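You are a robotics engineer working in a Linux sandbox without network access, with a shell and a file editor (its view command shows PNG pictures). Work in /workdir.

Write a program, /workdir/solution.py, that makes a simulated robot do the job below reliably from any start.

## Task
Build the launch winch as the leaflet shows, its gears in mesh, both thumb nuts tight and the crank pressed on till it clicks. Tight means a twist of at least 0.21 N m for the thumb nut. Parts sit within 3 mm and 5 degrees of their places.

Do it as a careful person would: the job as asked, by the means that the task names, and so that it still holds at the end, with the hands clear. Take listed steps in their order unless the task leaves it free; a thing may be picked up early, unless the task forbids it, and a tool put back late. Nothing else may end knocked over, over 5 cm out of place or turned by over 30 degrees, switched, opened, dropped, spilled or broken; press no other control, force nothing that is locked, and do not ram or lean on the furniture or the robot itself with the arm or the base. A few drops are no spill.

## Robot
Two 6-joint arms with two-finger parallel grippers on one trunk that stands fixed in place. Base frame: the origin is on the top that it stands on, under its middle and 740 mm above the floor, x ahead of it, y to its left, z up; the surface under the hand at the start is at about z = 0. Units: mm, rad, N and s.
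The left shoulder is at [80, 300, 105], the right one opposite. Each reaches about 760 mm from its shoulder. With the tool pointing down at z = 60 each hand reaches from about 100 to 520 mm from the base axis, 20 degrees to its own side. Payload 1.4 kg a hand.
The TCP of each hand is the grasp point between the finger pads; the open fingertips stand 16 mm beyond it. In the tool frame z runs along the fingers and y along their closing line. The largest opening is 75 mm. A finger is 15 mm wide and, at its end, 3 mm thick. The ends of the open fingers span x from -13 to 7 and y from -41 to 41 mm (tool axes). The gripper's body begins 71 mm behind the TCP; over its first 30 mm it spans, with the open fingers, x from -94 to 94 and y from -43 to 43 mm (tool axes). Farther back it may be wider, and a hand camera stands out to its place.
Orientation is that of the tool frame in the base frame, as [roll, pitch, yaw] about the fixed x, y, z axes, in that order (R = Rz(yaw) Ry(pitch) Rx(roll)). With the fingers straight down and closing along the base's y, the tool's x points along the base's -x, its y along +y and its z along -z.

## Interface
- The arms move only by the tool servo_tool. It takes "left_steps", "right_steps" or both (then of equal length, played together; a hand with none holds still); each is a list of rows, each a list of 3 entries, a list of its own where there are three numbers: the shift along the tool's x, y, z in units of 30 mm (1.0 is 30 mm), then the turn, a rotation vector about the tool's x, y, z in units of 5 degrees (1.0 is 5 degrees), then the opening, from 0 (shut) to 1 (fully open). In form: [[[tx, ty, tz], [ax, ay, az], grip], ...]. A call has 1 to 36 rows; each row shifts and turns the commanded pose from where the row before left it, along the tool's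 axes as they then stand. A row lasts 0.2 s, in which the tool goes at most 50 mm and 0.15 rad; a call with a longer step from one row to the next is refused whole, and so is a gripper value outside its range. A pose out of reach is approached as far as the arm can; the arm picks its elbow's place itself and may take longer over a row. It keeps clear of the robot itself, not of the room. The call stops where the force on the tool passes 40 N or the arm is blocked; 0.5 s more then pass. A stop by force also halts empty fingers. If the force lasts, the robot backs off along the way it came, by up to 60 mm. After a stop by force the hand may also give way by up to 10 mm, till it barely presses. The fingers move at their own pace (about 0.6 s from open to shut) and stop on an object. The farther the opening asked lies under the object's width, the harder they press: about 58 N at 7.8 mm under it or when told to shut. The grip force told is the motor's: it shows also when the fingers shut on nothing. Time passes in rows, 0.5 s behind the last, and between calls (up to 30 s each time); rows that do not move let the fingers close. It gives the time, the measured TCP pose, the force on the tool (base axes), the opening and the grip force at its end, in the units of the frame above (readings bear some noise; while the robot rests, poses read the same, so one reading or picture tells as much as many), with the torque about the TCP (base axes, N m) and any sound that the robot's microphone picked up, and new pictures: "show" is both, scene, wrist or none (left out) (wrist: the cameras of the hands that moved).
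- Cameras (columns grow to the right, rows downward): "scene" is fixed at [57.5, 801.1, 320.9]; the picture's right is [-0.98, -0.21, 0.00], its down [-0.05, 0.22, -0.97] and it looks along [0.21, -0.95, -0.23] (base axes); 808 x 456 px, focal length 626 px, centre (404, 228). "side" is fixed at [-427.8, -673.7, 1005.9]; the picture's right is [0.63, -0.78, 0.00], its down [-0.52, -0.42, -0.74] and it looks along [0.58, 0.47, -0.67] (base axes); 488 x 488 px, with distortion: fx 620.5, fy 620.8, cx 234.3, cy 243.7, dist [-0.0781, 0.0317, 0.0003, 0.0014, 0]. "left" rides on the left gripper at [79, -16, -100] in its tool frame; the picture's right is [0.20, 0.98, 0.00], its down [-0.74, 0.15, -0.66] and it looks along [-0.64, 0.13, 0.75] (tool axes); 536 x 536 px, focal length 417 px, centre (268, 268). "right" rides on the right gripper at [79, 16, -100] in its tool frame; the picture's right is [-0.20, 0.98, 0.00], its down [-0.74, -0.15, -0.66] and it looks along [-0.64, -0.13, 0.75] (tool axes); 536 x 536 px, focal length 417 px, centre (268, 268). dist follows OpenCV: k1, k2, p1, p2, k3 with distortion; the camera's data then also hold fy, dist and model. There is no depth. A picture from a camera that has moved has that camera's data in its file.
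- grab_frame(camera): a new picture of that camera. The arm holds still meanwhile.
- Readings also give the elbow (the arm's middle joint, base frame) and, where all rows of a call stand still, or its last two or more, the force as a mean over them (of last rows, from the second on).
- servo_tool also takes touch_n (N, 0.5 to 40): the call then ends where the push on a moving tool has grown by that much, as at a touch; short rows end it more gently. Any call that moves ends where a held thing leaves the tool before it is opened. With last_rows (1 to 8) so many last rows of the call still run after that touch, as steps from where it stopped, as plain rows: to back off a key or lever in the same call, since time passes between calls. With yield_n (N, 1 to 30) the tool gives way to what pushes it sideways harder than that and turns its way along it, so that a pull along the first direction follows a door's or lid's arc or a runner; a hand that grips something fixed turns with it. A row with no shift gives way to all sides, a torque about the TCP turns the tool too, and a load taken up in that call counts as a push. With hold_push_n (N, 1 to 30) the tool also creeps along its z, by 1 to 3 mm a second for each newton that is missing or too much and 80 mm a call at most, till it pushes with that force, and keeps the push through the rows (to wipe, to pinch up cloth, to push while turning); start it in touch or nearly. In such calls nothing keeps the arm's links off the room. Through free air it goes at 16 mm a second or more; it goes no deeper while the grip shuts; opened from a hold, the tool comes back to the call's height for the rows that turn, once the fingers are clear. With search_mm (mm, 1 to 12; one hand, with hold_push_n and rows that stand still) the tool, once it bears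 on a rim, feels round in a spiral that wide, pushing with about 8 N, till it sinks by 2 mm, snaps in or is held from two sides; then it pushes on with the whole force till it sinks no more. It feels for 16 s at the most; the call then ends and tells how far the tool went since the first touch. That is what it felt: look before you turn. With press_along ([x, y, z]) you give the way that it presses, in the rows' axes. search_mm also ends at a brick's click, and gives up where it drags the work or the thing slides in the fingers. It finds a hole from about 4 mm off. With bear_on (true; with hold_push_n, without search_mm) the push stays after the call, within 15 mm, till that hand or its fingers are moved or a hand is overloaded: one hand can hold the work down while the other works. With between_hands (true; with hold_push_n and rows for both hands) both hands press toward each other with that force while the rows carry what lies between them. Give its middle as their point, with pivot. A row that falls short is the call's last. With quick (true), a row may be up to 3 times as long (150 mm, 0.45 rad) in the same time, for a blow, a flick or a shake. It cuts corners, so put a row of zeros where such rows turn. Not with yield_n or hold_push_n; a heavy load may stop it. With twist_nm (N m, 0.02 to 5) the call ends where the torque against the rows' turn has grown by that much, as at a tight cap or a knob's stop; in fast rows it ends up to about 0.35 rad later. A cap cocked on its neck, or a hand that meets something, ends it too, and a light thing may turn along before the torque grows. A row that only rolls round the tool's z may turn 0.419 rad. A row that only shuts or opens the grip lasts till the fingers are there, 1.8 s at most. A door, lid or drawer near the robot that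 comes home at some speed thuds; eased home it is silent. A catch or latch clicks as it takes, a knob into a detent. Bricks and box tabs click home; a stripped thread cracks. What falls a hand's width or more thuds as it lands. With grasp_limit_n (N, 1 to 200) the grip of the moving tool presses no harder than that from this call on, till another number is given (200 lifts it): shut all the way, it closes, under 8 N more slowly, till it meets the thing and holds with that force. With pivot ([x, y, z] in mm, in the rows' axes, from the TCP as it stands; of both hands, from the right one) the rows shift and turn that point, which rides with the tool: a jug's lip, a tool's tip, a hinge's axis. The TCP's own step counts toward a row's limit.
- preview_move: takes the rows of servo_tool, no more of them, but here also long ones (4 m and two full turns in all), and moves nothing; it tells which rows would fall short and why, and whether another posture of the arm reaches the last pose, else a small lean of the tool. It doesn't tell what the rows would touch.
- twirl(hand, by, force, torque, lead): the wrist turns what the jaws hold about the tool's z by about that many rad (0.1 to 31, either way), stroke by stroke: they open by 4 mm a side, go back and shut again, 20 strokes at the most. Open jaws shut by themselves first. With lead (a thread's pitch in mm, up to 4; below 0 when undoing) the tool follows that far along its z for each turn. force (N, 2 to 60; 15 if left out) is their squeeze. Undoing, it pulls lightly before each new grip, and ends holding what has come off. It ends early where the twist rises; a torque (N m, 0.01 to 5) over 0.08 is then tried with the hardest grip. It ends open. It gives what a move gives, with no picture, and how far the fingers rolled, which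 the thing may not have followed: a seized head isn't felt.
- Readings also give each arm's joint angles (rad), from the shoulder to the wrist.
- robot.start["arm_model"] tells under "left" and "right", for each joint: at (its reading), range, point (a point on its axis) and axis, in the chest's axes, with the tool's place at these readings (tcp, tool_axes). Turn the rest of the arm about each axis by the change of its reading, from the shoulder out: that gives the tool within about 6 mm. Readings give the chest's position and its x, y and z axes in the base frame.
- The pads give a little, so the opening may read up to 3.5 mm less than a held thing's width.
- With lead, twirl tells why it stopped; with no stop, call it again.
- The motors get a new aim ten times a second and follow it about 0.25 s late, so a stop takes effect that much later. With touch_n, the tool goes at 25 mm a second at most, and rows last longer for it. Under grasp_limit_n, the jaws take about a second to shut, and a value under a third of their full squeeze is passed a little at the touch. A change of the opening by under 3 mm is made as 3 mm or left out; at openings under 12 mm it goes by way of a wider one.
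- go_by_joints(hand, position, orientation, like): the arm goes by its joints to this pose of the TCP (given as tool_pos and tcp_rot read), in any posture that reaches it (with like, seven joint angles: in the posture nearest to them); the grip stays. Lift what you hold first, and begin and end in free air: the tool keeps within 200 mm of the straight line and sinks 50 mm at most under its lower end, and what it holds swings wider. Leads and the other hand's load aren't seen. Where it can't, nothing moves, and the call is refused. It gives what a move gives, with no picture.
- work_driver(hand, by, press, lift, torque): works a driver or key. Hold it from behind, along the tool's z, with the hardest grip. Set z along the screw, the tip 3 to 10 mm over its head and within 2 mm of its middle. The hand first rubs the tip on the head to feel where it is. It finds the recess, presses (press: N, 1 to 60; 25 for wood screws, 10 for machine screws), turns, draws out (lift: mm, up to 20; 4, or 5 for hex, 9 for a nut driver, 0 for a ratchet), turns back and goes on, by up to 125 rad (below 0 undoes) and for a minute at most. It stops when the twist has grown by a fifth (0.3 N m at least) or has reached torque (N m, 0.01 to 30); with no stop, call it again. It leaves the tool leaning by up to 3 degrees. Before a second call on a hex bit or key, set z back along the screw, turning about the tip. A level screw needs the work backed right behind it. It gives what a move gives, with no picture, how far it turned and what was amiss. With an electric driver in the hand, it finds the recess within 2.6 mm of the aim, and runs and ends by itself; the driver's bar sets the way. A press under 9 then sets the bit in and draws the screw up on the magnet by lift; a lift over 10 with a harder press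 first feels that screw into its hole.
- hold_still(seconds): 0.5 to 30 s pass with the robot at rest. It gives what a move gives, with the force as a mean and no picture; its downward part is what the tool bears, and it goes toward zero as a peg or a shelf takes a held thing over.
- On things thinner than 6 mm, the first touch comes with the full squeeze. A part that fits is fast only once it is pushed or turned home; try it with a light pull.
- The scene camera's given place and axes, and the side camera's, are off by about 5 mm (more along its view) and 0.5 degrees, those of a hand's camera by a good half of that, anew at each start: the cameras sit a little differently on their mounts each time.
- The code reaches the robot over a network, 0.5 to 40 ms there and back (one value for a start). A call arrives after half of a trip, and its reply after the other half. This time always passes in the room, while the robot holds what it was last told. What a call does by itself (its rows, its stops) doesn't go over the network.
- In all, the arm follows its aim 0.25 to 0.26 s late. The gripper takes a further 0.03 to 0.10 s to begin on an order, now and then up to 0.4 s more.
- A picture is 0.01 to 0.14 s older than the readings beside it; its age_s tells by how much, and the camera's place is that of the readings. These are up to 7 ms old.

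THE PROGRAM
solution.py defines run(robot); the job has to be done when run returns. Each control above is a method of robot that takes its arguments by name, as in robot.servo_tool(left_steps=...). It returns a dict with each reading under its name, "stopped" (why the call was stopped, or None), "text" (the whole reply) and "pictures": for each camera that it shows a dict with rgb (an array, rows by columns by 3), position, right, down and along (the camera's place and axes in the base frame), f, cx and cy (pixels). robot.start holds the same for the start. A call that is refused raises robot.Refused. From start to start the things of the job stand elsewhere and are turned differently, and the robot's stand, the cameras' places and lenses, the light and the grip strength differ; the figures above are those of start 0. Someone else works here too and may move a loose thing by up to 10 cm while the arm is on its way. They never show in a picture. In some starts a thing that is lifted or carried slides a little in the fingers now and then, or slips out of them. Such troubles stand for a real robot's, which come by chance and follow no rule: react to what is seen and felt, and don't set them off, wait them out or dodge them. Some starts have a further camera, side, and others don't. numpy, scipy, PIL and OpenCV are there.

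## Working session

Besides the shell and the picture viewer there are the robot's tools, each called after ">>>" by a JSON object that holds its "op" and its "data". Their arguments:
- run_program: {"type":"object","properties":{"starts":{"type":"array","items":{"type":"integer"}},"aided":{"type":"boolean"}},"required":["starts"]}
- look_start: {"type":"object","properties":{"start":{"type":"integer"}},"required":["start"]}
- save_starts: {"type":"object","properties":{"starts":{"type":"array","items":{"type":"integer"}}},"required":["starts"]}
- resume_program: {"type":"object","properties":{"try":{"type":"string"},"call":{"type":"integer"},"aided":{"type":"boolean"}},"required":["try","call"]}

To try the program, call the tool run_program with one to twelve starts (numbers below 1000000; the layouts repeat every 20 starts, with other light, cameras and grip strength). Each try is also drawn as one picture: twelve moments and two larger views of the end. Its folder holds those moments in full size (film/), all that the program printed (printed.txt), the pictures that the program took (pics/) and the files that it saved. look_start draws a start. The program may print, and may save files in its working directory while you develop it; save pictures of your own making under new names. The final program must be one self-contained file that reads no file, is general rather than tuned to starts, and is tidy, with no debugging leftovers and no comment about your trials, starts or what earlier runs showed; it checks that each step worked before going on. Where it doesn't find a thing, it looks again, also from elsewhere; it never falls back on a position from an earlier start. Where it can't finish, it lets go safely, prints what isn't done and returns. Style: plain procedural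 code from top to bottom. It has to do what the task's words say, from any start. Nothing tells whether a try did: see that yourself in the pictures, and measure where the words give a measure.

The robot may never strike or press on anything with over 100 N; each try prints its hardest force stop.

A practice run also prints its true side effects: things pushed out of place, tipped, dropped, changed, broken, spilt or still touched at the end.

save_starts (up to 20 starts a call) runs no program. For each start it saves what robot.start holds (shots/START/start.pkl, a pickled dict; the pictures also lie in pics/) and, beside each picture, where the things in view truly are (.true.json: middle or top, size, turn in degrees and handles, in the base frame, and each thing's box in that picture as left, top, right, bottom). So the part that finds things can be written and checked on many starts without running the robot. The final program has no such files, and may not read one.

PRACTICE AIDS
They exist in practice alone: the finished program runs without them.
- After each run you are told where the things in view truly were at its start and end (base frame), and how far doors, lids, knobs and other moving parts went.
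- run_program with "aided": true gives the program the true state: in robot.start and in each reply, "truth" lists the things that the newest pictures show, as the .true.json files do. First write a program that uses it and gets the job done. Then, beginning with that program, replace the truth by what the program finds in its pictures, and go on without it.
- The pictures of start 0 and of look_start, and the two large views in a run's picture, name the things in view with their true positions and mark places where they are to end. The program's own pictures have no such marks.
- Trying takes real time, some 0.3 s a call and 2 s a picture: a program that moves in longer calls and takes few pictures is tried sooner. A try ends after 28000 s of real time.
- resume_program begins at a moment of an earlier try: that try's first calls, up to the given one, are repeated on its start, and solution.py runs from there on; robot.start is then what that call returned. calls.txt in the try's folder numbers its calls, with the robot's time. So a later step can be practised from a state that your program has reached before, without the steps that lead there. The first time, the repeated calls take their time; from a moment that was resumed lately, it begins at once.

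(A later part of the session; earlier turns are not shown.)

```bash
cd /workdir && cat src/k_fit.py src/l_fasten.py src/m_job.py
```

```text
# ---------------------------------------------------------------- fitting a part

def tool_over(arm, goal, height, aside=(0, 0)):
    """The tool's pose, near its present one, that has the held part this high over its place."""
    seat = goal_pose(goal)
    T = aligned(held_pose(arm), seat[:3, 2])
    if goal.period:
        T = T @ spin(Z, wrapped(offset(T, seat)[5], goal.period))
    T[:3, 3] = seat[:3, 3] + (*aside, height)
    return T @ inverse(arm.held.pose)


def height_over(arm, goal):
    return held_pose(arm)[2, 3] - goal_pose(goal)[2, 3]


def off_line(arm, goal, aside=(0, 0)):
    """How far the held part's foot is from being in line with its place, in mm; turns count as well."""
    gap = offset(held_pose(arm), tool_over(arm, goal, height_over(arm, goal), aside) @ arm.held.pose)
    lever = 90 if arm.held.kind == 'bridge' else 35
    return max(np.linalg.norm(gap[:3]), lever * np.linalg.norm(gap[3:]))


def bring(arm, goal):
    """Carries the held part to high over its place; again if it has slid in the fingers meanwhile."""
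    for _ in range(4):
        taken = arm.held.taken
        cost, seat = best_place(arm, arm.held.pose, arm.held.hold.width, goal, obstacles())
        if not np.isfinite(cost):
            raise Trouble(f'the {arm.held.kind} cannot be set down as it is held')
        travel(arm, shifted(seat, (goal.entry + HOVER) * Z) @ inverse(arm.held.pose))
        look(arm, about=False)
        if not holding(arm):
            raise Trouble(f'the {arm.held.kind} has left the fingers')
        if arm.held.taken is taken:
            return


def line_up(arm, goal, aside):
    """Comes down in steps to just over where the part engages, correcting by a picture at each."""
    for gap, within in ((14, 0), (8, 0), (4.5, 0.7), (3.5, 0.8), (3, 0.9), (2.5, 1.0), (2.5, 1.2), (2.5, 0)):
        if gap > height_over(arm, goal) - goal.entry + 2 and gap > 5:
            continue
        target = tool_over(arm, goal, goal.entry + gap, aside)
        if gap < 5:
            target = between(tool_over_here(arm, goal, goal.entry + gap), target, 0.75)
        if feel(arm, target, 4, 8):
            rise(arm, 8)
        look(arm, about=False)
        if off_line(arm, goal, aside) < within:
            break


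def tool_over_here(arm, goal, height):
    return shifted(tool_now(arm), (height - height_over(arm, goal)) * Z)


def lower(arm, goal, height, pace, push):
    """Lowers the held part straight down to this height over its place; tells whether it met something first."""
    return feel(arm, tool_over_here(arm, goal, height), pace, push)


def engage(arm, goal):
    """Gets the held part into its hole or onto its shaft, trying a little aside if it stays on the rim."""
    depth = min(6.0, goal.entry)
    for aside in [(0, 0), (0, 0), (1.2, 0), (-0.6, 1.1), (-0.6, -1.1), (0, 0)]:
        line_up(arm, goal, aside)
        lower(arm, goal, goal.entry - depth - 1, 1.5, 6)
        look(arm, about=False)
        if height_over(arm, goal) < goal.entry - 0.58 * depth:
            return
        rise(arm, 11, 6)
        look(arm, about=False)
    raise Trouble(f'the {arm.held.kind} does not go in')


def wiggle(arm, angle):
    """Turns the held part to and fro about its own axis."""
    part, tool = held_pose(arm), tool_now(arm)
    turns = [turned_about(tool, part[:3, 3], part[:3, 2] * angle * share) for share in (0.5, 1, 0.5, 0, -0.5, -1, -0.5, 0)]
    send(arm, rows_to(arm, turns, 1.0), twist_nm=0.8)


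def slide_home(arm, goal):
    """Lowers an engaged part till it sits, working it to and fro where it sticks."""
    for attempt in range(7):
        if height_over(arm, goal) > 13:
            lower(arm, goal, 11, 4, 12)
        lower(arm, goal, -3, 1.5, 7)
        look(arm, about=False)
        lack = tips_lack(arm, tool_over_here(arm, goal, 0)[None], arm.held.hold.width, obstacles())[0]
        if height_over(arm, goal) < 1.8 + min(max(lack - 1, 0), 4):
            rise(arm, 1.5)
            return
        rise(arm, 2)
        wiggle(arm, (1 if arm.held.kind == 'bridge' else 7) * DEG)
    raise Trouble(f'the {arm.held.kind} does not go home')


def put_down(arm, goal):
    """Sets the held part down on a free spot."""
    bring(arm, goal)
    if not lower(arm, goal, 8, 4, 8):
        lower(arm, goal, -6, 1.5, 5)
    rise(arm, 1)
    world.axle_lost |= arm.held.kind == 'axle'
    world.missed = place_of(let_go(arm, 40))
    look(arm)


def set_aside(arm):
    """Sets the held part down on the mat, as nearly upright as the grip allows."""
    held = new_part(arm.held.kind, held_pose(arm))
    spots = sorted(free_spots(held), key=lambda spot: np.linalg.norm(spot - place_of(held))
                   + 2 * abs(np.linalg.norm((spot - arm.points[0])[:2]) - 300))
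    upright, hanging = aligned(held.pose, Z), aligned(tool_now(arm), -Z) @ arm.held.pose
    if held.kind == 'bridge':
        goals = [stop for stop, _ in stopovers(held, None, 0)]
    else:
        goals = [make_goal(resting(held.kind, pose(turn=turn_of(between(upright, hanging, share))), spot), 0)
                 for share in (0, 0.25, 0.5, 0.75, 1) for spot in spots[:24:4]]
    for goal in goals:
        if np.isfinite(best_place(arm, arm.held.pose, arm.held.hold.width, goal, obstacles())[0]):
            return put_down(arm, goal)
    raise Trouble(f'there is no room to set the {held.kind} down')


def lift_out(arm, by):
    """Lifts the hand straight up, as far as it reaches and nothing holds it back."""
    for _ in range(int(by / 15) + 1):
        tool = shifted(tool_now(arm), 15 * Z)
        if leeway(arm, readings_for(arm, tool)[0]) < 0.02 or send(arm, rows_to(arm, [tool], 5), touch_n=20):
            return
# ---------------------------------------------------------------- the nuts and the crank

PITCH, NUT_WIDTH, THREAD = 1.25, 27.0, 8.0
TWIST = 0.42
HUB_TOP, SNAP = 17.7, 2.0


def round_nut(seat, height, yaws):
    """The tool's poses for holding a nut that is this high over its seat."""
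    return np.array([pose(seat + (height + 18.5) * Z) @ tool_turn(yaw, 0) for yaw in np.atleast_1d(yaws)])


def best_sweep(nut, seat):
    """The arm that can turn farthest round a nut, and its headings from a stroke's start to its end."""
    yaws, sweeps = np.arange(720, 0, -7.5) * DEG, []
    for arm in world.arms.values():
        stages = [round_nut(seat, height, yaws) for height in (0, 12, 30)]
        costs = awkwardness(arm, stages, NUT_WIDTH + 2 * GAP, obstacles(but=nut))
        for count in (21, 17, 13, 9):
            worst = np.lib.stride_tricks.sliding_window_view(costs, count).max(1)
            sweeps.append((worst.min() - count / 3 + arm.parked, arm, yaws[worst.argmin():][:count]))
    cost, arm, yaws = min(sweeps, key=lambda sweep: sweep[0])
    if not np.isfinite(cost):
        raise Trouble('the nut is out of reach')
    return arm, yaws


def twist_felt(arm):
    return world.reply[arm.hand + '_wrist_torque'][2]


def grip_nut(arm, tool, opening):
    """Brings the open fingers round the nut and closes them."""
    for _ in range(3):
        if miss(arm, tool) > 2:
            glide(arm, tool, 6)
    if abs(set_opening(arm, opening) - NUT_WIDTH + 1.5) > 3:
        raise Trouble('the nut is not between the fingers')


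def tighten(arm, free):
    """Turns the gripped nut on, a little at a time, till the twist beyond the free one is enough; tells whether it is."""
    twists = []
    for _ in range(22):
        send(arm, [row(arm, np.r_[0, 0, 0, 0, 0, 2.5 * DEG]), row(arm), row(arm)])
        twists.append(twist_felt(arm) - free)
        if len(twists) > 2 and np.mean(twists[-2:]) > TWIST:
            return True
    return np.mean(twists[-5:]) > 0.7 * TWIST


def screw_down(nut):
    """Turns a nut down its stud, stroke by stroke, and tightens it."""
    seat = carry(board_pose(), (0, nut.step.y, nut.step.seat - THREAD))
    arm, yaws = best_sweep(nut, seat)
    height, free, seated = nut.pose[2, 3] - seat[2], [0.04], False
    arm.grip = (NUT_WIDTH + 2 * GAP) / FULL_OPENING
    travel(arm, round_nut(seat, height + 24, yaws[0])[0])
    look(arm, about=False)
    if feel(arm, round_nut(seat, height + 8, yaws[0])[0], 4, 8) or feel(arm, round_nut(seat, height, yaws[0])[0], 3, 8):
        raise Trouble('the fingers met something over the nut')
    for stroke in range(round(2.5 * THREAD / PITCH * 2 * np.pi / np.ptp(yaws))):
        if stroke % 4 == 0 or seated:
            if not check_place(look(arm, about=False), nut, 4.0):
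                raise Trouble('the nut is not to be seen on its stud')
            seat = carry(board_pose(), (0, nut.step.y, nut.step.seat - THREAD))
            height = (height + nut.pose[2, 3] - seat[2]) / 2
        seated &= height < 2
        grip_nut(arm, round_nut(seat, height, yaws[0])[0], 0 if seated else NUT_WIDTH - 3.5)
        before, tight = tool_now(arm), seated and tighten(arm, np.median(free))
        if not seated:
            seated = bool(send(arm, rows_to(arm, round_nut(seat, height - 0.3, yaws[1:]), 12), twist_nm=0.16))
            free += [] if seated else [twist_felt(arm)]
        turned = offset(before, tool_now(arm))[5]
        height = max(height - turned * PITCH / (2 * np.pi), 0)
        nut.pose[2, 3] = seat[2] + height
        set_opening(arm, NUT_WIDTH + 2 * GAP)
        if tight:
            return rise(arm, 30)
        back = yaws[yaws > yaws[0] - max(turned, 0.01)][::-1]
        send(arm, rows_to(arm, round_nut(seat, height, back), 12) + [row(arm)])
    raise Trouble('the nut does not get tight')


def press_home(crank):
    """Presses on the crank's hub with shut fingers till it clicks."""
    top = carry(board_pose(), (0, crank.step.y, crank.step.seat + HUB_TOP))
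    tools = np.array([pose(top) @ tool_turn(yaw, lean * DEG) @ pose((-0.7, 0, -15)) for yaw in ANY_WAY for lean in (0, 8)])
    options = [(cost + arm.parked + abs(tool[2, 0]) * 5, arm, tool) for arm in world.arms.values() for cost, tool
               in zip(awkwardness(arm, [shifted(tools, up * Z) for up in (4, 20, 40)], 0, obstacles()), tools)]
    cost, arm, tool = min(options, key=lambda option: option[0])
    if not np.isfinite(cost):
        raise Trouble('the crank is out of reach')
    world.sounds = ''
    travel(arm, shifted(tool, 40 * Z))
    set_opening(arm, 0)
    for push in (24, 33):
        for up in (18, 8, 4):
            look(arm, about=False)
            feel(arm, shifted(tool, up * Z), 4, 8)
        feel(arm, shifted(tool_now(arm), -36 * Z), 1.5, push)
        rise(arm, shifted(tool, 36 * Z)[2, 3] - tool_now(arm)[2, 3], 8)
        if 'snap' in world.sounds or 'click' in world.sounds:
            crank.pose[2, 3] = top[2] - HUB_TOP - SNAP
            return
    raise Trouble('the crank does not click')
# ---------------------------------------------------------------- the job

SHAFT_FOOT = PLATE_TOP - HOLE_DEPTH
AXLE_TOP, PINION_TOP, BRIDGE_TOP = SHAFT_FOOT + 70, SHAFT_FOOT + 84, POST_TOP + 8
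ATTEMPTS = 8


def make_step(kind, y, seat, mouth, driver=None):
    """A part, its place along the frame, and its foot's height where it comes to rest and where it engages."""
    return SimpleNamespace(kind=kind, y=y, seat=seat, mouth=mouth, driver=driver)


STEPS = [*[make_step('axle', y, SHAFT_FOOT, PLATE_TOP) for y in HOLES[1:]],
         make_step('pinion', HOLES[0], SHAFT_FOOT, PLATE_TOP),
         make_step('short spacer', HOLES[2], PLATE_TOP, AXLE_TOP),
         make_step('tall spacer', HOLES[3], PLATE_TOP, AXLE_TOP),
         make_step('blue gear', HOLES[1], PLATE_TOP, AXLE_TOP, driver='pinion'),
         make_step('green gear', HOLES[2], PLATE_TOP + 9, AXLE_TOP, driver='blue gear'),
         make_step('drum', HOLES[3], PLATE_TOP + 18, AXLE_TOP, driver='green gear'),
         make_step('bridge', 0, POST_TOP, PINION_TOP),
         *[make_step('nut', y, BRIDGE_TOP + THREAD, STUD_TOP) for y in POSTS],
         make_step('crank', HOLES[0], BRIDGE_TOP + 2 + SNAP, PINION_TOP)]
FASTEN = {'nut': screw_down, 'crank': press_home}


def goal_of(step):
    """A step's goal; a gear is to come with its gaps facing its driver's teeth."""
    goal = make_goal(board_pose() @ pose((0, step.y, step.seat)), step.mouth - step.seat)
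    if step.driver:
        driver = next(part for part in world.parts if part.fixed and part.kind == step.driver)
        phase = wrapped(heading((inverse(board_pose()) @ driver.pose)[:3, 0]) + FIRST_TOOTH[12] + np.pi / 2, 2 * np.pi / 12)
        goal.at = goal.at @ spin(Z, np.pi / 2 - phase * 12 / 28 - FIRST_TOOTH[28] - np.pi / 28)
        goal.period = 2 * np.pi / 28
    elif step.kind == 'bridge':
        goal.headings, goal.period = (0,), 2 * np.pi
    return goal


def fetch(kind, goal):
    """Takes a part of this kind so that it can go to its goal, by way of a free spot if need be. Gives the arm."""
    for _ in range(4):
        part = locate(kind, goal_pose(goal)[:3, 3])
        plan = plan_carry(part, goal)
        if plan:
            pick_up(part, goal, plan)
            return plan.arm
        if part.distance > NEAR:
            inspect(part)
            continue
        relay = best_relay(part, goal)
        if not relay:
            raise Trouble(f'the {kind} cannot be taken as it lies')
        plan, stop = relay
        pick_up(part, stop, plan)
        put_down(plan.arm, stop)
    raise Trouble(f'the {kind} cannot be brought within reach')


def set_in(step):
    """Fetches a step's part, fits it, and sees that it stays there."""
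    goal = goal_of(step)
    arm = fetch(step.kind, goal)
    bring(arm, goal)
    engage(arm, goal)
    slide_home(arm, goal)
    part = let_go(arm, 24 + goal.entry / 4)
    part.pose = aligned(part.pose, Z)
    part.pose[:3, 3] = goal_pose(goal)[:3, 3]
    part.fixed, part.step = True, step
    world.axle_lost &= sum(part.kind == 'axle' and (part.fixed or in_rack(part)) for part in world.parts) < 3
    if not check_place(look(arm, about=False), part) and not any(check_place(look_closely(place_of(part)), part) for _ in range(2)):
        forget(part)
        world.missed = place_of(part)
        raise Trouble(f'the {step.kind} has not stayed in its place')


def do_step(step):
    """Does what is left of one step of the leaflet."""
    if not any(part.step is step for part in world.parts):
        set_in(step)
    if step.kind in FASTEN:
        FASTEN[step.kind](next(part for part in world.parts if part.step is step))


def persist(action, *arguments):
    """Does something, trying again after a mishap."""
    for attempt in range(ATTEMPTS):
        try:
            if attempt:
                recover()
            return action(*arguments)
        except (Trouble, world.robot.Refused) as trouble:
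            print(f'Trying again: {trouble}.')
            if world.aim:
                world.aim[0].failures.append(world.aim[1])
            world.aim = None
    raise Trouble('there were too many mishaps')


def recover():
    """After a mishap: notes a part that was lost, lifts the hands clear and sets down what they still hold."""
    allow_for_shift()
    for arm in world.arms.values():
        if arm.held and not holding(arm):
            world.axle_lost |= arm.held.kind == 'axle'
            world.missed, arm.held = held_pose(arm)[:3, 3], None
        if not arm.held and world.reply[arm.hand + '_grasp_force'] > 5:
            set_opening(arm, world.reply[arm.hand + '_grip_width'] + GAP)
        lowest = carry(tool_now(arm), moving_balls(arm)[:, :3])[:, 2].min()
        if not arm.parked and lowest < PINION_TOP + 10:
            lift_out(arm, PINION_TOP + 10 - lowest)
        if arm.held:
            set_aside(arm)


def begin(robot):
    """Sets up what is known of the arms and their cameras."""
    start = robot.start
    world.robot, world.reply, world.parts, world.pictures, world.sounds = robot, start, [], 0, ''
    world.board_found, world.axle_lost, world.missed, world.aim = False, False, None, None
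    world.chance = np.random.default_rng(0)
    world.state = np.zeros(2 * ARM_STATES + 4)
    world.doubt = np.diag(np.r_[ARM_DOUBT, ARM_DOUBT, BOARD_DOUBT] ** 2)
    world.arms = {hand: make_arm(start, hand) for hand in HANDS}
    world.farthest = max(read_tool(hand)[0, 3] for hand in HANDS) + 40
    for arm in world.arms.values():
        view = make_view(arm, start['pictures'][arm.hand])
        calibrate_mount(arm, [view])
        place_view(view)
        arm.lens = SimpleNamespace(size=view.size, focal=view.focal, centre=view.centre, mask=view.mask)


def clear_away():
    for arm in world.arms.values():
        park(arm)


def run(robot):
    begin(robot)
    undone = list(STEPS)
    try:
        persist(get_bearings)
        persist(survey)
        while undone:
            persist(do_step, undone[0])
            undone.pop(0)
        print('The winch is built.')
    except Trouble as trouble:
        print(f'Giving up, as {trouble}. Not done: ' + ', '.join(step.kind for step in undone))
    try:
        if undone:
            persist(recover)
        persist(clear_away)
    except Trouble:
        print('The hands could not be taken clear.')
```

```bash
cd /workdir && cat src/e_room.py src/f_find.py; cat t12.py
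```

```text
# ---------------------------------------------------------------- room to move

FULL_OPENING = 75.0
JOINT_MARGIN = 0.05
SLIDE = 12.0
# Balls round the hand, in tool axes, which the robot keeps off its own body.
GUARD = np.array([*[(x, side * y, z, radius) for side in (1, -1) for x, y, z, radius in
                    ((0, 31, 5, 22), (-30, 31, -45, 45), (-70, 25, -85, 52), (-10, 25, -85, 52))],
                  *[(-44, 0, z, 44) for z in (-125, -165, -205)]])


def carry_all(poses, points):
    return points @ np.swapaxes(poses[:, :3, :3], 1, 2) + poses[:, None, :3, 3]


def hand_balls(arm, opening):
    """Balls that cover the hand: their centres in tool axes, and their radii."""
    balls = []
    for z in (15, 11, 6, 0, -7, -15, -24, -34, -45, -56, -66):
        far = np.interp(z, (-66, -37.5, 1.1, 15), (-78, -52.6, -17.6, -5))
        faces = np.interp(z, (-66, 1.1), (3.5, 0)), np.interp(z, (-66, -48, -12, 15), (26, 22.3, 7.5, 2.8))
        balls += [(x, side * (opening / 2 + y), z, max(-z / 30, 0))
                  for x in np.linspace(far, 6.4, 3 + (15 - z) // 11) for y in faces for side in (1, -1)]
    balls += [(x, y, -78, 14) for x in np.linspace(-84, 5, 8) for y in np.linspace(-36, 36, 6)]
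    balls += [(-44, 0, z, 44) for z in (-125, -165, -205)]
    eye = arm.mount[:3, 3]
    balls += [(*point, 14) for point in np.linspace((0, 0, -140), eye - 30 * arm.mount[:3, 2], 5)]
    balls += [(*(eye - back * arm.mount[:3, 2]), 24) for back in (5, 22)]
    return np.array(balls)


def part_balls(kind, T):
    points = np.vstack([at_height(rim_samples(p)[0][::3], height) for p in solids(kind)
                        for height in np.linspace(p.low, p.high, 2 + int((p.high - p.low) / 12))])
    return np.c_[carry(T, points), np.zeros(len(points))]


def ground_at(points):
    """The height of the board or the table under these points."""
    if not world.board_found:
        return np.zeros(np.shape(points)[:-1])
    local = carry(inverse(board_pose()), points)
    return (np.abs(local[..., :2] - BOARD_MIDDLE) < BOARD_HALF).all(-1) * BOARD_TOP + board_pose()[2, 3]


def room_from(things, tools, balls):
    """For each tool pose, how near the balls come to these things."""
    points = carry_all(tools, balls[:, :3])
    room = np.full(points.shape[:2], 30.0)
    for kind, T in things:
        near = np.linalg.norm(points - T[:3, 3], axis=2) - balls[:, 3] < (330 if kind == 'frame' else 150)
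        near &= points[..., 2] - balls[:, 3] < 150
        room[near] = np.minimum(room[near], distance_to(kind, T, points[near]) - (near * balls[:, 3])[near])
    return room.min(1)


def room_over_ground(tools, balls):
    points = carry_all(tools, balls[:, :3])
    return (points[..., 2] - balls[:, 3] - ground_at(points)).min(1)


def room_in_bounds(tools, balls):
    """How far the balls keep from the leaflet behind the board and from what lies beyond its ends."""
    points, radii = carry_all(tools, balls[:, :3]), balls[:, 3]
    if not world.board_found:
        return np.minimum(points[..., 2] - 105, world.farthest + 0.5 * points[..., 2] - points[..., 0]).min(1)
    x, y, z = np.moveaxis(carry(inverse(board_pose()), points), -1, 0)
    leaflet = np.max([(198 + 0.6 * z - x) / 1.17, np.abs(y) - 240, z - 285], axis=0)
    cloths = np.maximum(np.minimum(y + 420, 430 - y), z - np.where(y < 0, 105, 65))
    return (np.minimum(leaflet, cloths) - radii).min(1)


def distance_to_link(points, start, end):
    along, points = (end - start)[..., None, :], points - start[..., None, :]
    share = np.clip((points * along).sum(-1) / (along ** 2).sum(-1), 0, 1)
    return np.linalg.norm(points - share[..., None] * along, axis=-1)


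def room_from_robot(arm, joints):
    """How far the arm is from where the robot stops it to keep clear of itself, and its wrist from the table."""
    tools, links, _ = chain(arm, joints)
    balls = np.vstack([GUARD, np.r_[arm.mount[:3, 3] - 12 * arm.mount[:3, 2], 23]])
    hand = carry_all(tools, balls[:, :3])
    forearm = np.swapaxes(np.linspace(links[:, 2], links[:, 3], 5)[1:], 0, 1)
    whole, radii = np.concatenate([hand, forearm, links[:, 4:5]], 1), np.r_[balls[:, 3], 53, 53, 53, 63, 63]
    foot, other_foot = arm.points[0] * [1, 1, 0], arm.points[0] * [1, -1, 0]
    room = [distance_to_link(hand, *link) - balls[:, 3] - radius for *link, radius in
            ((links[:, 1], links[:, 2], 40), (foot, foot + 39 * Z, 79), (other_foot, other_foot + 39 * Z, 79))]
    room += [distance_to_link(whole, *link) - radii - radius for *link, radius in
             ((0 * Z, 65 * Z, 35), (0 * Z, 450 * Z - 135 * X, 29), (other_foot + 100 * Z, other_foot + 370 * Z, 40))]
    return np.hstack(room + [links[:, 3:5, 2] - 90]).min(1)


def obstacles(but=None):
    things = [('frame', board_pose())] if world.board_found else []
    return things + [(part.kind, part.pose) for part in world.parts if part is not but]


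def free_room(arm, joints, balls):
    """For each of these joint readings, how near the hand and its load come to anything."""
    tools = true_tool(arm, joints)
    return np.min([room_from(obstacles(), tools, balls), room_over_ground(tools, balls),
                   room_in_bounds(tools, balls) + 10, room_from_robot(arm, joints) + 2], axis=0)


def moving_balls(arm):
    """Balls that cover the hand and its load, also were that to slide down somewhat."""
    balls = hand_balls(arm, world.reply[arm.hand + '_grip_width'])
    if not arm.held:
        return balls
    slid = shifted(arm.held.pose, -SLIDE * tool_now(arm)[2, :3])
    return np.vstack([part_balls(arm.held.kind, slid), part_balls(arm.held.kind, arm.held.pose), balls])


def raised(arm, joints, level, radius):
    """The joint readings for the same pose at least this high and this far from the arm's foot, leaning if need be."""
    T = true_tool(arm, joints)
    out = (T[:3, 3] - arm.points[0]) * [1, 1, 0]
    T = shifted(T, max(level - T[2, 3], 0) * Z + max(radius - np.linalg.norm(out), 0) * unit(out))
    options = readings_for(arm, np.array([turned_about(T, T[:3, 3], np.cross(unit(out), Z) * lean * DEG)
                                          for lean in (0, 4, 8, 14, -8, 20, -16, 28, 36, -28)]))
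    fitting = options[leeway(arm, options) > JOINT_MARGIN / 2]
    return fitting[0] if len(fitting) else joints


def fine_path(corners, step):
    legs = [np.linspace(a, b, 2 + int(np.abs(b - a).max() / step))[1:] for a, b in zip(corners, corners[1:])]
    return np.vstack([corners[0], *legs])


def route(arm, goal):
    """Joint readings to pass on the way to the goal: the lowest way that is free."""
    start, balls = joints_now(arm), moving_balls(arm)
    wanted = min(12.0, free_room(arm, np.array([start, goal]), balls).min() - 1.5)
    best = None
    for level, radius in [(0, 0), (70, 0), (100, 0), (130, 0), (160, 0), (160, 240), (195, 260), (230, 300)]:
        corners = [start, raised(arm, start, level, 0), raised(arm, start, level, radius),
                   raised(arm, goal, level, radius), raised(arm, goal, level, 0), goal]
        room = free_room(arm, fine_path(corners, 0.03), balls).min()
        if best is None or room > best[0]:
            best = room, corners
        if room >= wanted:
            break
    if best[0] < min(wanted, 3):
        raise Trouble('there is no free way')
    return best[1]


# ---------------------------------------------------------------- moving

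def row(arm, step=np.zeros(6)):
    return [[float(v) for v in step[:3] / 30], [float(v) for v in step[3:] / (5 * DEG)], float(arm.grip)]


def send(arm, rows, **options):
    """Plays rows; gives the reason if they were stopped."""
    for first in range(0, len(rows), 36):
        world.reply = world.robot.servo_tool(**{arm.hand + '_steps': rows[first:first + 36]}, show='none', **options)
        world.sounds += world.reply.get('heard') or ''
        if world.reply['stopped']:
            return world.reply['stopped']
    return None


def rows_along(arm, poses, pace):
    """Rows that follow these poses, by about pace mm each, starting and ending gently."""
    steps = np.array([offset(a, b) for a, b in zip(poses, poses[1:])])
    effort = np.max([np.linalg.norm(steps[:, :3], axis=1) / pace, np.linalg.norm(steps[:, 3:], axis=1) / 0.13], axis=0)
    marks = np.r_[0, np.cumsum(effort + 1e-9)]
    shares = np.r_[0.5, np.ones(int(marks[-1])), 0.5] if marks[-1] > 0.5 else np.ones(1)
    rows, at = [], poses[0]
    for mark in np.cumsum(shares) / shares.sum() * marks[-1]:
        i = min(np.searchsorted(marks, mark) - 1, len(steps) - 1)
        then = nudged(poses[i], steps[i] * (mark - marks[i]) / (marks[i + 1] - marks[i]))
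        rows.append(row(arm, offset(at, then)))
        at = then
    return rows


def rows_to(arm, tools, pace):
    """Rows that take the tool in straight lines through these true poses."""
    joints = readings_for(arm, inverse(arm.slip) @ np.array(tools))
    if leeway(arm, joints).min() < -0.01:
        raise Trouble('the place is out of reach')
    return rows_along(arm, [read_tool(arm.hand), *chain(arm, joints)[0]], pace)


def miss(arm, tool):
    """How far the tool is from a pose, in mm; a degree counts as 2 mm."""
    gap = offset(tool_now(arm), tool)
    return max(np.linalg.norm(gap[:3]), 2 * np.linalg.norm(gap[3:]) / DEG)


def glide(arm, tool, pace=12.0):
    """A short straight move."""
    stopped = send(arm, rows_to(arm, [tool], pace) + [row(arm)])
    if stopped:
        raise Trouble('the arm was stopped: ' + stopped)


def feel(arm, tool, pace, push):
    """A slow straight move that ends where it meets this much push; tells whether it did."""
    stopped = send(arm, rows_to(arm, [tool], pace) + [row(arm)], touch_n=push)
    if arm.held and not holding(arm):
        raise Trouble(f'the {arm.held.kind} has left the fingers')
    return bool(stopped)


def rise(arm, by, pace=12.0):
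    glide(arm, shifted(tool_now(arm), by * Z), pace)


def holding(arm):
    """Whether the fingers are still as far apart as the part is wide."""
    return -4.5 < world.reply[arm.hand + '_grip_width'] - arm.held.hold.width < 2.5


def setback(arm, tools):
    """For each tool pose, a cost for being like one at which this arm has failed."""
    costs = np.zeros(len(tools))
    for failed in arm.failures:
        alike = (tools[:, :3, :3] * failed[:3, :3]).sum((1, 2)) > 1 + 2 * np.cos(25 * DEG)
        costs += 2.0 * (alike & (np.linalg.norm(tools[:, :3, 3] - failed[:3, 3], axis=1) < 50))
    return costs


def travel(arm, tool):
    """Takes the hand to a true pose by a free way, after the other arm has made room."""
    for other in world.arms.values():
        if other is not arm:
            park(other)
    world.aim = arm, tool
    follow(arm, tool)


def follow(arm, tool):
    goal = readings_for(arm, tool)[0]
    if leeway(arm, goal) < 0:
        raise Trouble('the place is out of reach')
    arm.parked, arm.slip = False, np.eye(4)
    for _ in range(2):
        poses = chain(arm, fine_path(route(arm, goal), 0.05))[0]
        stopped = send(arm, rows_along(arm, poses, 28.0 if arm.held else 42.0) + [row(arm)])
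        if stopped:
            raise Trouble('the arm was stopped: ' + stopped)
        if miss(arm, tool) < 15:
            return
    raise Trouble('the arm fell short')


def park(arm):
    """Takes an arm to its own side, out of the other's way."""
    if not arm.parked:
        swing = SIDE[arm.hand] * 50 * DEG
        spot = arm.points[0] * [1, 1, 0] + (250 * np.cos(swing), 250 * np.sin(swing), 185)
        follow(arm, pose(spot) @ tool_turn(swing, 12 * DEG))
        arm.parked = True


def set_opening(arm, opening):
    arm.grip = float(np.clip(opening / FULL_OPENING, 0, 1))
    send(arm, [row(arm)] * 2)
    return world.reply[arm.hand + '_grip_width']


def photograph(arm):
    world.reply = world.robot.servo_tool(**{arm.hand + '_steps': [row(arm)]}, show='wrist')
    return make_view(arm, world.reply['pictures'][arm.hand])
# ---------------------------------------------------------------- finding things

BOARD_DOUBT = np.array([25.0, 25.0, 0.5, 4 * DEG])


def allow_for_shift():
    """Lets the next pictures find the frame a little way off, as after a push."""
    world.doubt[-4:, -4:] += np.diag(np.square([1.0, 1.0, 0, 0.3 * DEG]))


def ring_spots(level, inner, outer):
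    """The likeliest middles of a bright ring in a picture of a level plane, 1 mm to the pixel."""
    radius = np.linalg.norm(grid(18, 1), axis=1).reshape(37, 37)
    band, beside = (radius > inner) & (radius < outer), (radius > outer + 2) & (radius < 18.5)
    on, around, within = (cv2.filter2D(level, -1, np.float32(k / k.sum())) for k in (band, beside, radius < inner - 2))
    fit = on - np.maximum(around, within)
    rows, columns = np.nonzero((fit == cv2.dilate(fit, np.ones((15, 15)))) & (fit > 0.08))
    return sorted(zip(fit[rows, columns], rows, columns), reverse=True)[:6]


def board_through(eye, yellow_ray, red_ray, up):
    """The board's pose that has its two rings on these rays and this upright."""
    yellow_ring, red_ring = (-ray / (ray @ up) for ray in (yellow_ray, red_ray))
    along = unit(yellow_ring - red_ring)
    scale = (HOLES[0] - HOLES[3]) / np.linalg.norm(yellow_ring - red_ring)
    return axes_pose([np.cross(along, up), along, up], eye + scale * yellow_ring - HOLES[0] * along - PLATE_TOP * up)


def find_board(view):
    """Finds the frame by its yellow and its red ring, and registers the picture with it."""
    eye = view.camera[:3, 3]
    x, y = np.meshgrid(*(at + np.arange(-400, 401) for at in eye[:2]), indexing='ij')
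    plane = np.dstack([x, y, np.full(x.shape, PLATE_TOP)])
    pixels = project(view, view.camera, plane)
    red, green, blue = np.moveaxis(np.log(sample(view.rgb, pixels) + 8) * in_sight(view, pixels)[..., None], 2, 0)
    pairs = [(a * b, plane[i, j], plane[k, m]) for a, i, j in ring_spots(np.float32(green - blue), 8.7, 12.2)
             for b, k, m in ring_spots(np.float32(red - green), 10.0, 12.9) if abs(np.hypot(i - k, j - m) - 120) < 16]
    before = world.state, world.doubt, world.board_found
    for _, yellow_ring, red_ring in sorted(pairs, key=lambda pair: -pair[0])[:3]:
        boards = [board_through(eye, yellow_ring - eye, red_ring - eye, unit(Z + lean))
                  for lean in 0.05 * np.array([0 * X, X, -X, Y, -Y])]
        if not world.board_found:
            world.state = np.r_[world.state[:-4], boards[0][:2, 3], 0, heading(boards[0][:3, 0])]
            world.doubt = np.pad(world.doubt[:-4, :-4], (0, 4)) + np.diag(np.r_[np.zeros(2 * ARM_STATES), BOARD_DOUBT ** 2])
            world.board_found = True
        if register(view, [inverse(view.camera) @ board for board in boards]):
            return True
        world.state, world.doubt, world.board_found = before
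        place_view(view)
    return False
from bench import *
def scene(k):
    start=pickle.load(open(f'shots/{k}/start.pkl','rb'));init(start);world.chance=np.random.default_rng(0)
    D={}
    for f in glob.glob(f'shots/{k}/pics/*.true.json'):
        j=json.load(open(f));j=j if isinstance(j,list) else j.get('things',j)
        for t in j:D[(t['name'],tuple(t.get('centre',t.get('middle',()))))]=t
    TT=list(D.values());fr=([t['centre'] for t in TT if t['name']=='winch frame']+[np.array(t['centre'])-(35,0,0) for t in TT if t['name']=='winch board']+[{10:(235,-60,0),17:(235,-160,0),19:(235,-110,0)}.get(k)])[0]
    world.state[-4:-2]=fr[:2];world.board_found=True
    for a in world.arms.values():
        v=make_view(a,start['pictures'][a.hand]);a.lens=SimpleNamespace(size=v.size,focal=v.focal,centre=v.centre,mask=v.mask)
    for t in TT:
        kd=kind_of(t)
        if not kd:continue
        c=np.array(t['centre'],float);T=pose((*c[:2],0),Z*t['yaw']*DEG)
        if kd=='crank' and t['tilt']>45:T=T@spin(Y,12*DEG)@spin(X,np.pi/2)@pose((-9,0,-19))
        elif kd=='bridge':T=pose((*c[:2],10))
        else:T=T@spin(Y,t['tilt']*DEG)
        P=part_balls(kd,T)[:,:3];T=shifted(T,Z*((10 if kd=='bridge' else 0)-(P[:,2]-ground_at(P)).min()))
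        world.parts.append(new_part(kd,T))
    return fr
def lean_of(pl): return np.arctan2(-pl.tool[2,0],-pl.tool[2,2])/DEG
def solve(p,g):
    out=''
    for _ in range(3):
        pl=plan_carry(p,g)
        if pl: return out+'%s%.0f/%.1f'%(pl.arm.hand[0],lean_of(pl),pl.cost),pl
        r=best_relay(p,g)
        if not r: break
        pl,stop=r;T=goal_pose(stop);tilt=np.arccos(T[2,2])/DEG;out+='%s%.0f>t%.0f>'%(pl.arm.hand[0],lean_of(pl),tilt)
        p.pose=pose((*T[:2,3],BOARD_TOP)) if tilt<SETTLES.get(p.kind,0)+1 else T
    return out+'FAIL',None
def fix(p,step,g): p.pose=goal_pose(g);p.fixed=True;p.step=step
def layout(k):
    fr=scene(k);t=time.time();out=[]
    for step in STEPS:
        g=goal_of(step);P=sorted(loose_parts(step.kind),key=lambda p:np.linalg.norm(p.pose[:3,3]-goal_pose(g)[:3,3]))
        if not P:out.append(step.kind[:5]+'?');p=new_part(step.kind,goal_pose(g));world.parts.append(p)
        else:
            p=P[0];s,pl=solve(p,g)
            if '>' in s or not pl or pl.cost>5 or step.kind=='crank':out.append(step.kind[:5]+' '+s)
        fix(p,step,g)
        if step.kind=='nut':
            try: a,y=best_sweep(p,carry(board_pose(),(0,step.y,BRIDGE_TOP)));out+=['sweep%d'%len(y)] if len(y)<17 else []
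            except Trouble: out.append('SWEEP FAIL')
    return '%d %s %.0fs '%(k,fr[:2],time.time()-t)+' | '.join(out)
if __name__=='__main__':
    from multiprocessing import Pool
    for s in Pool(2).imap(layout,list(map(int,sys.argv[1:])) or range(20)): print(s)
```

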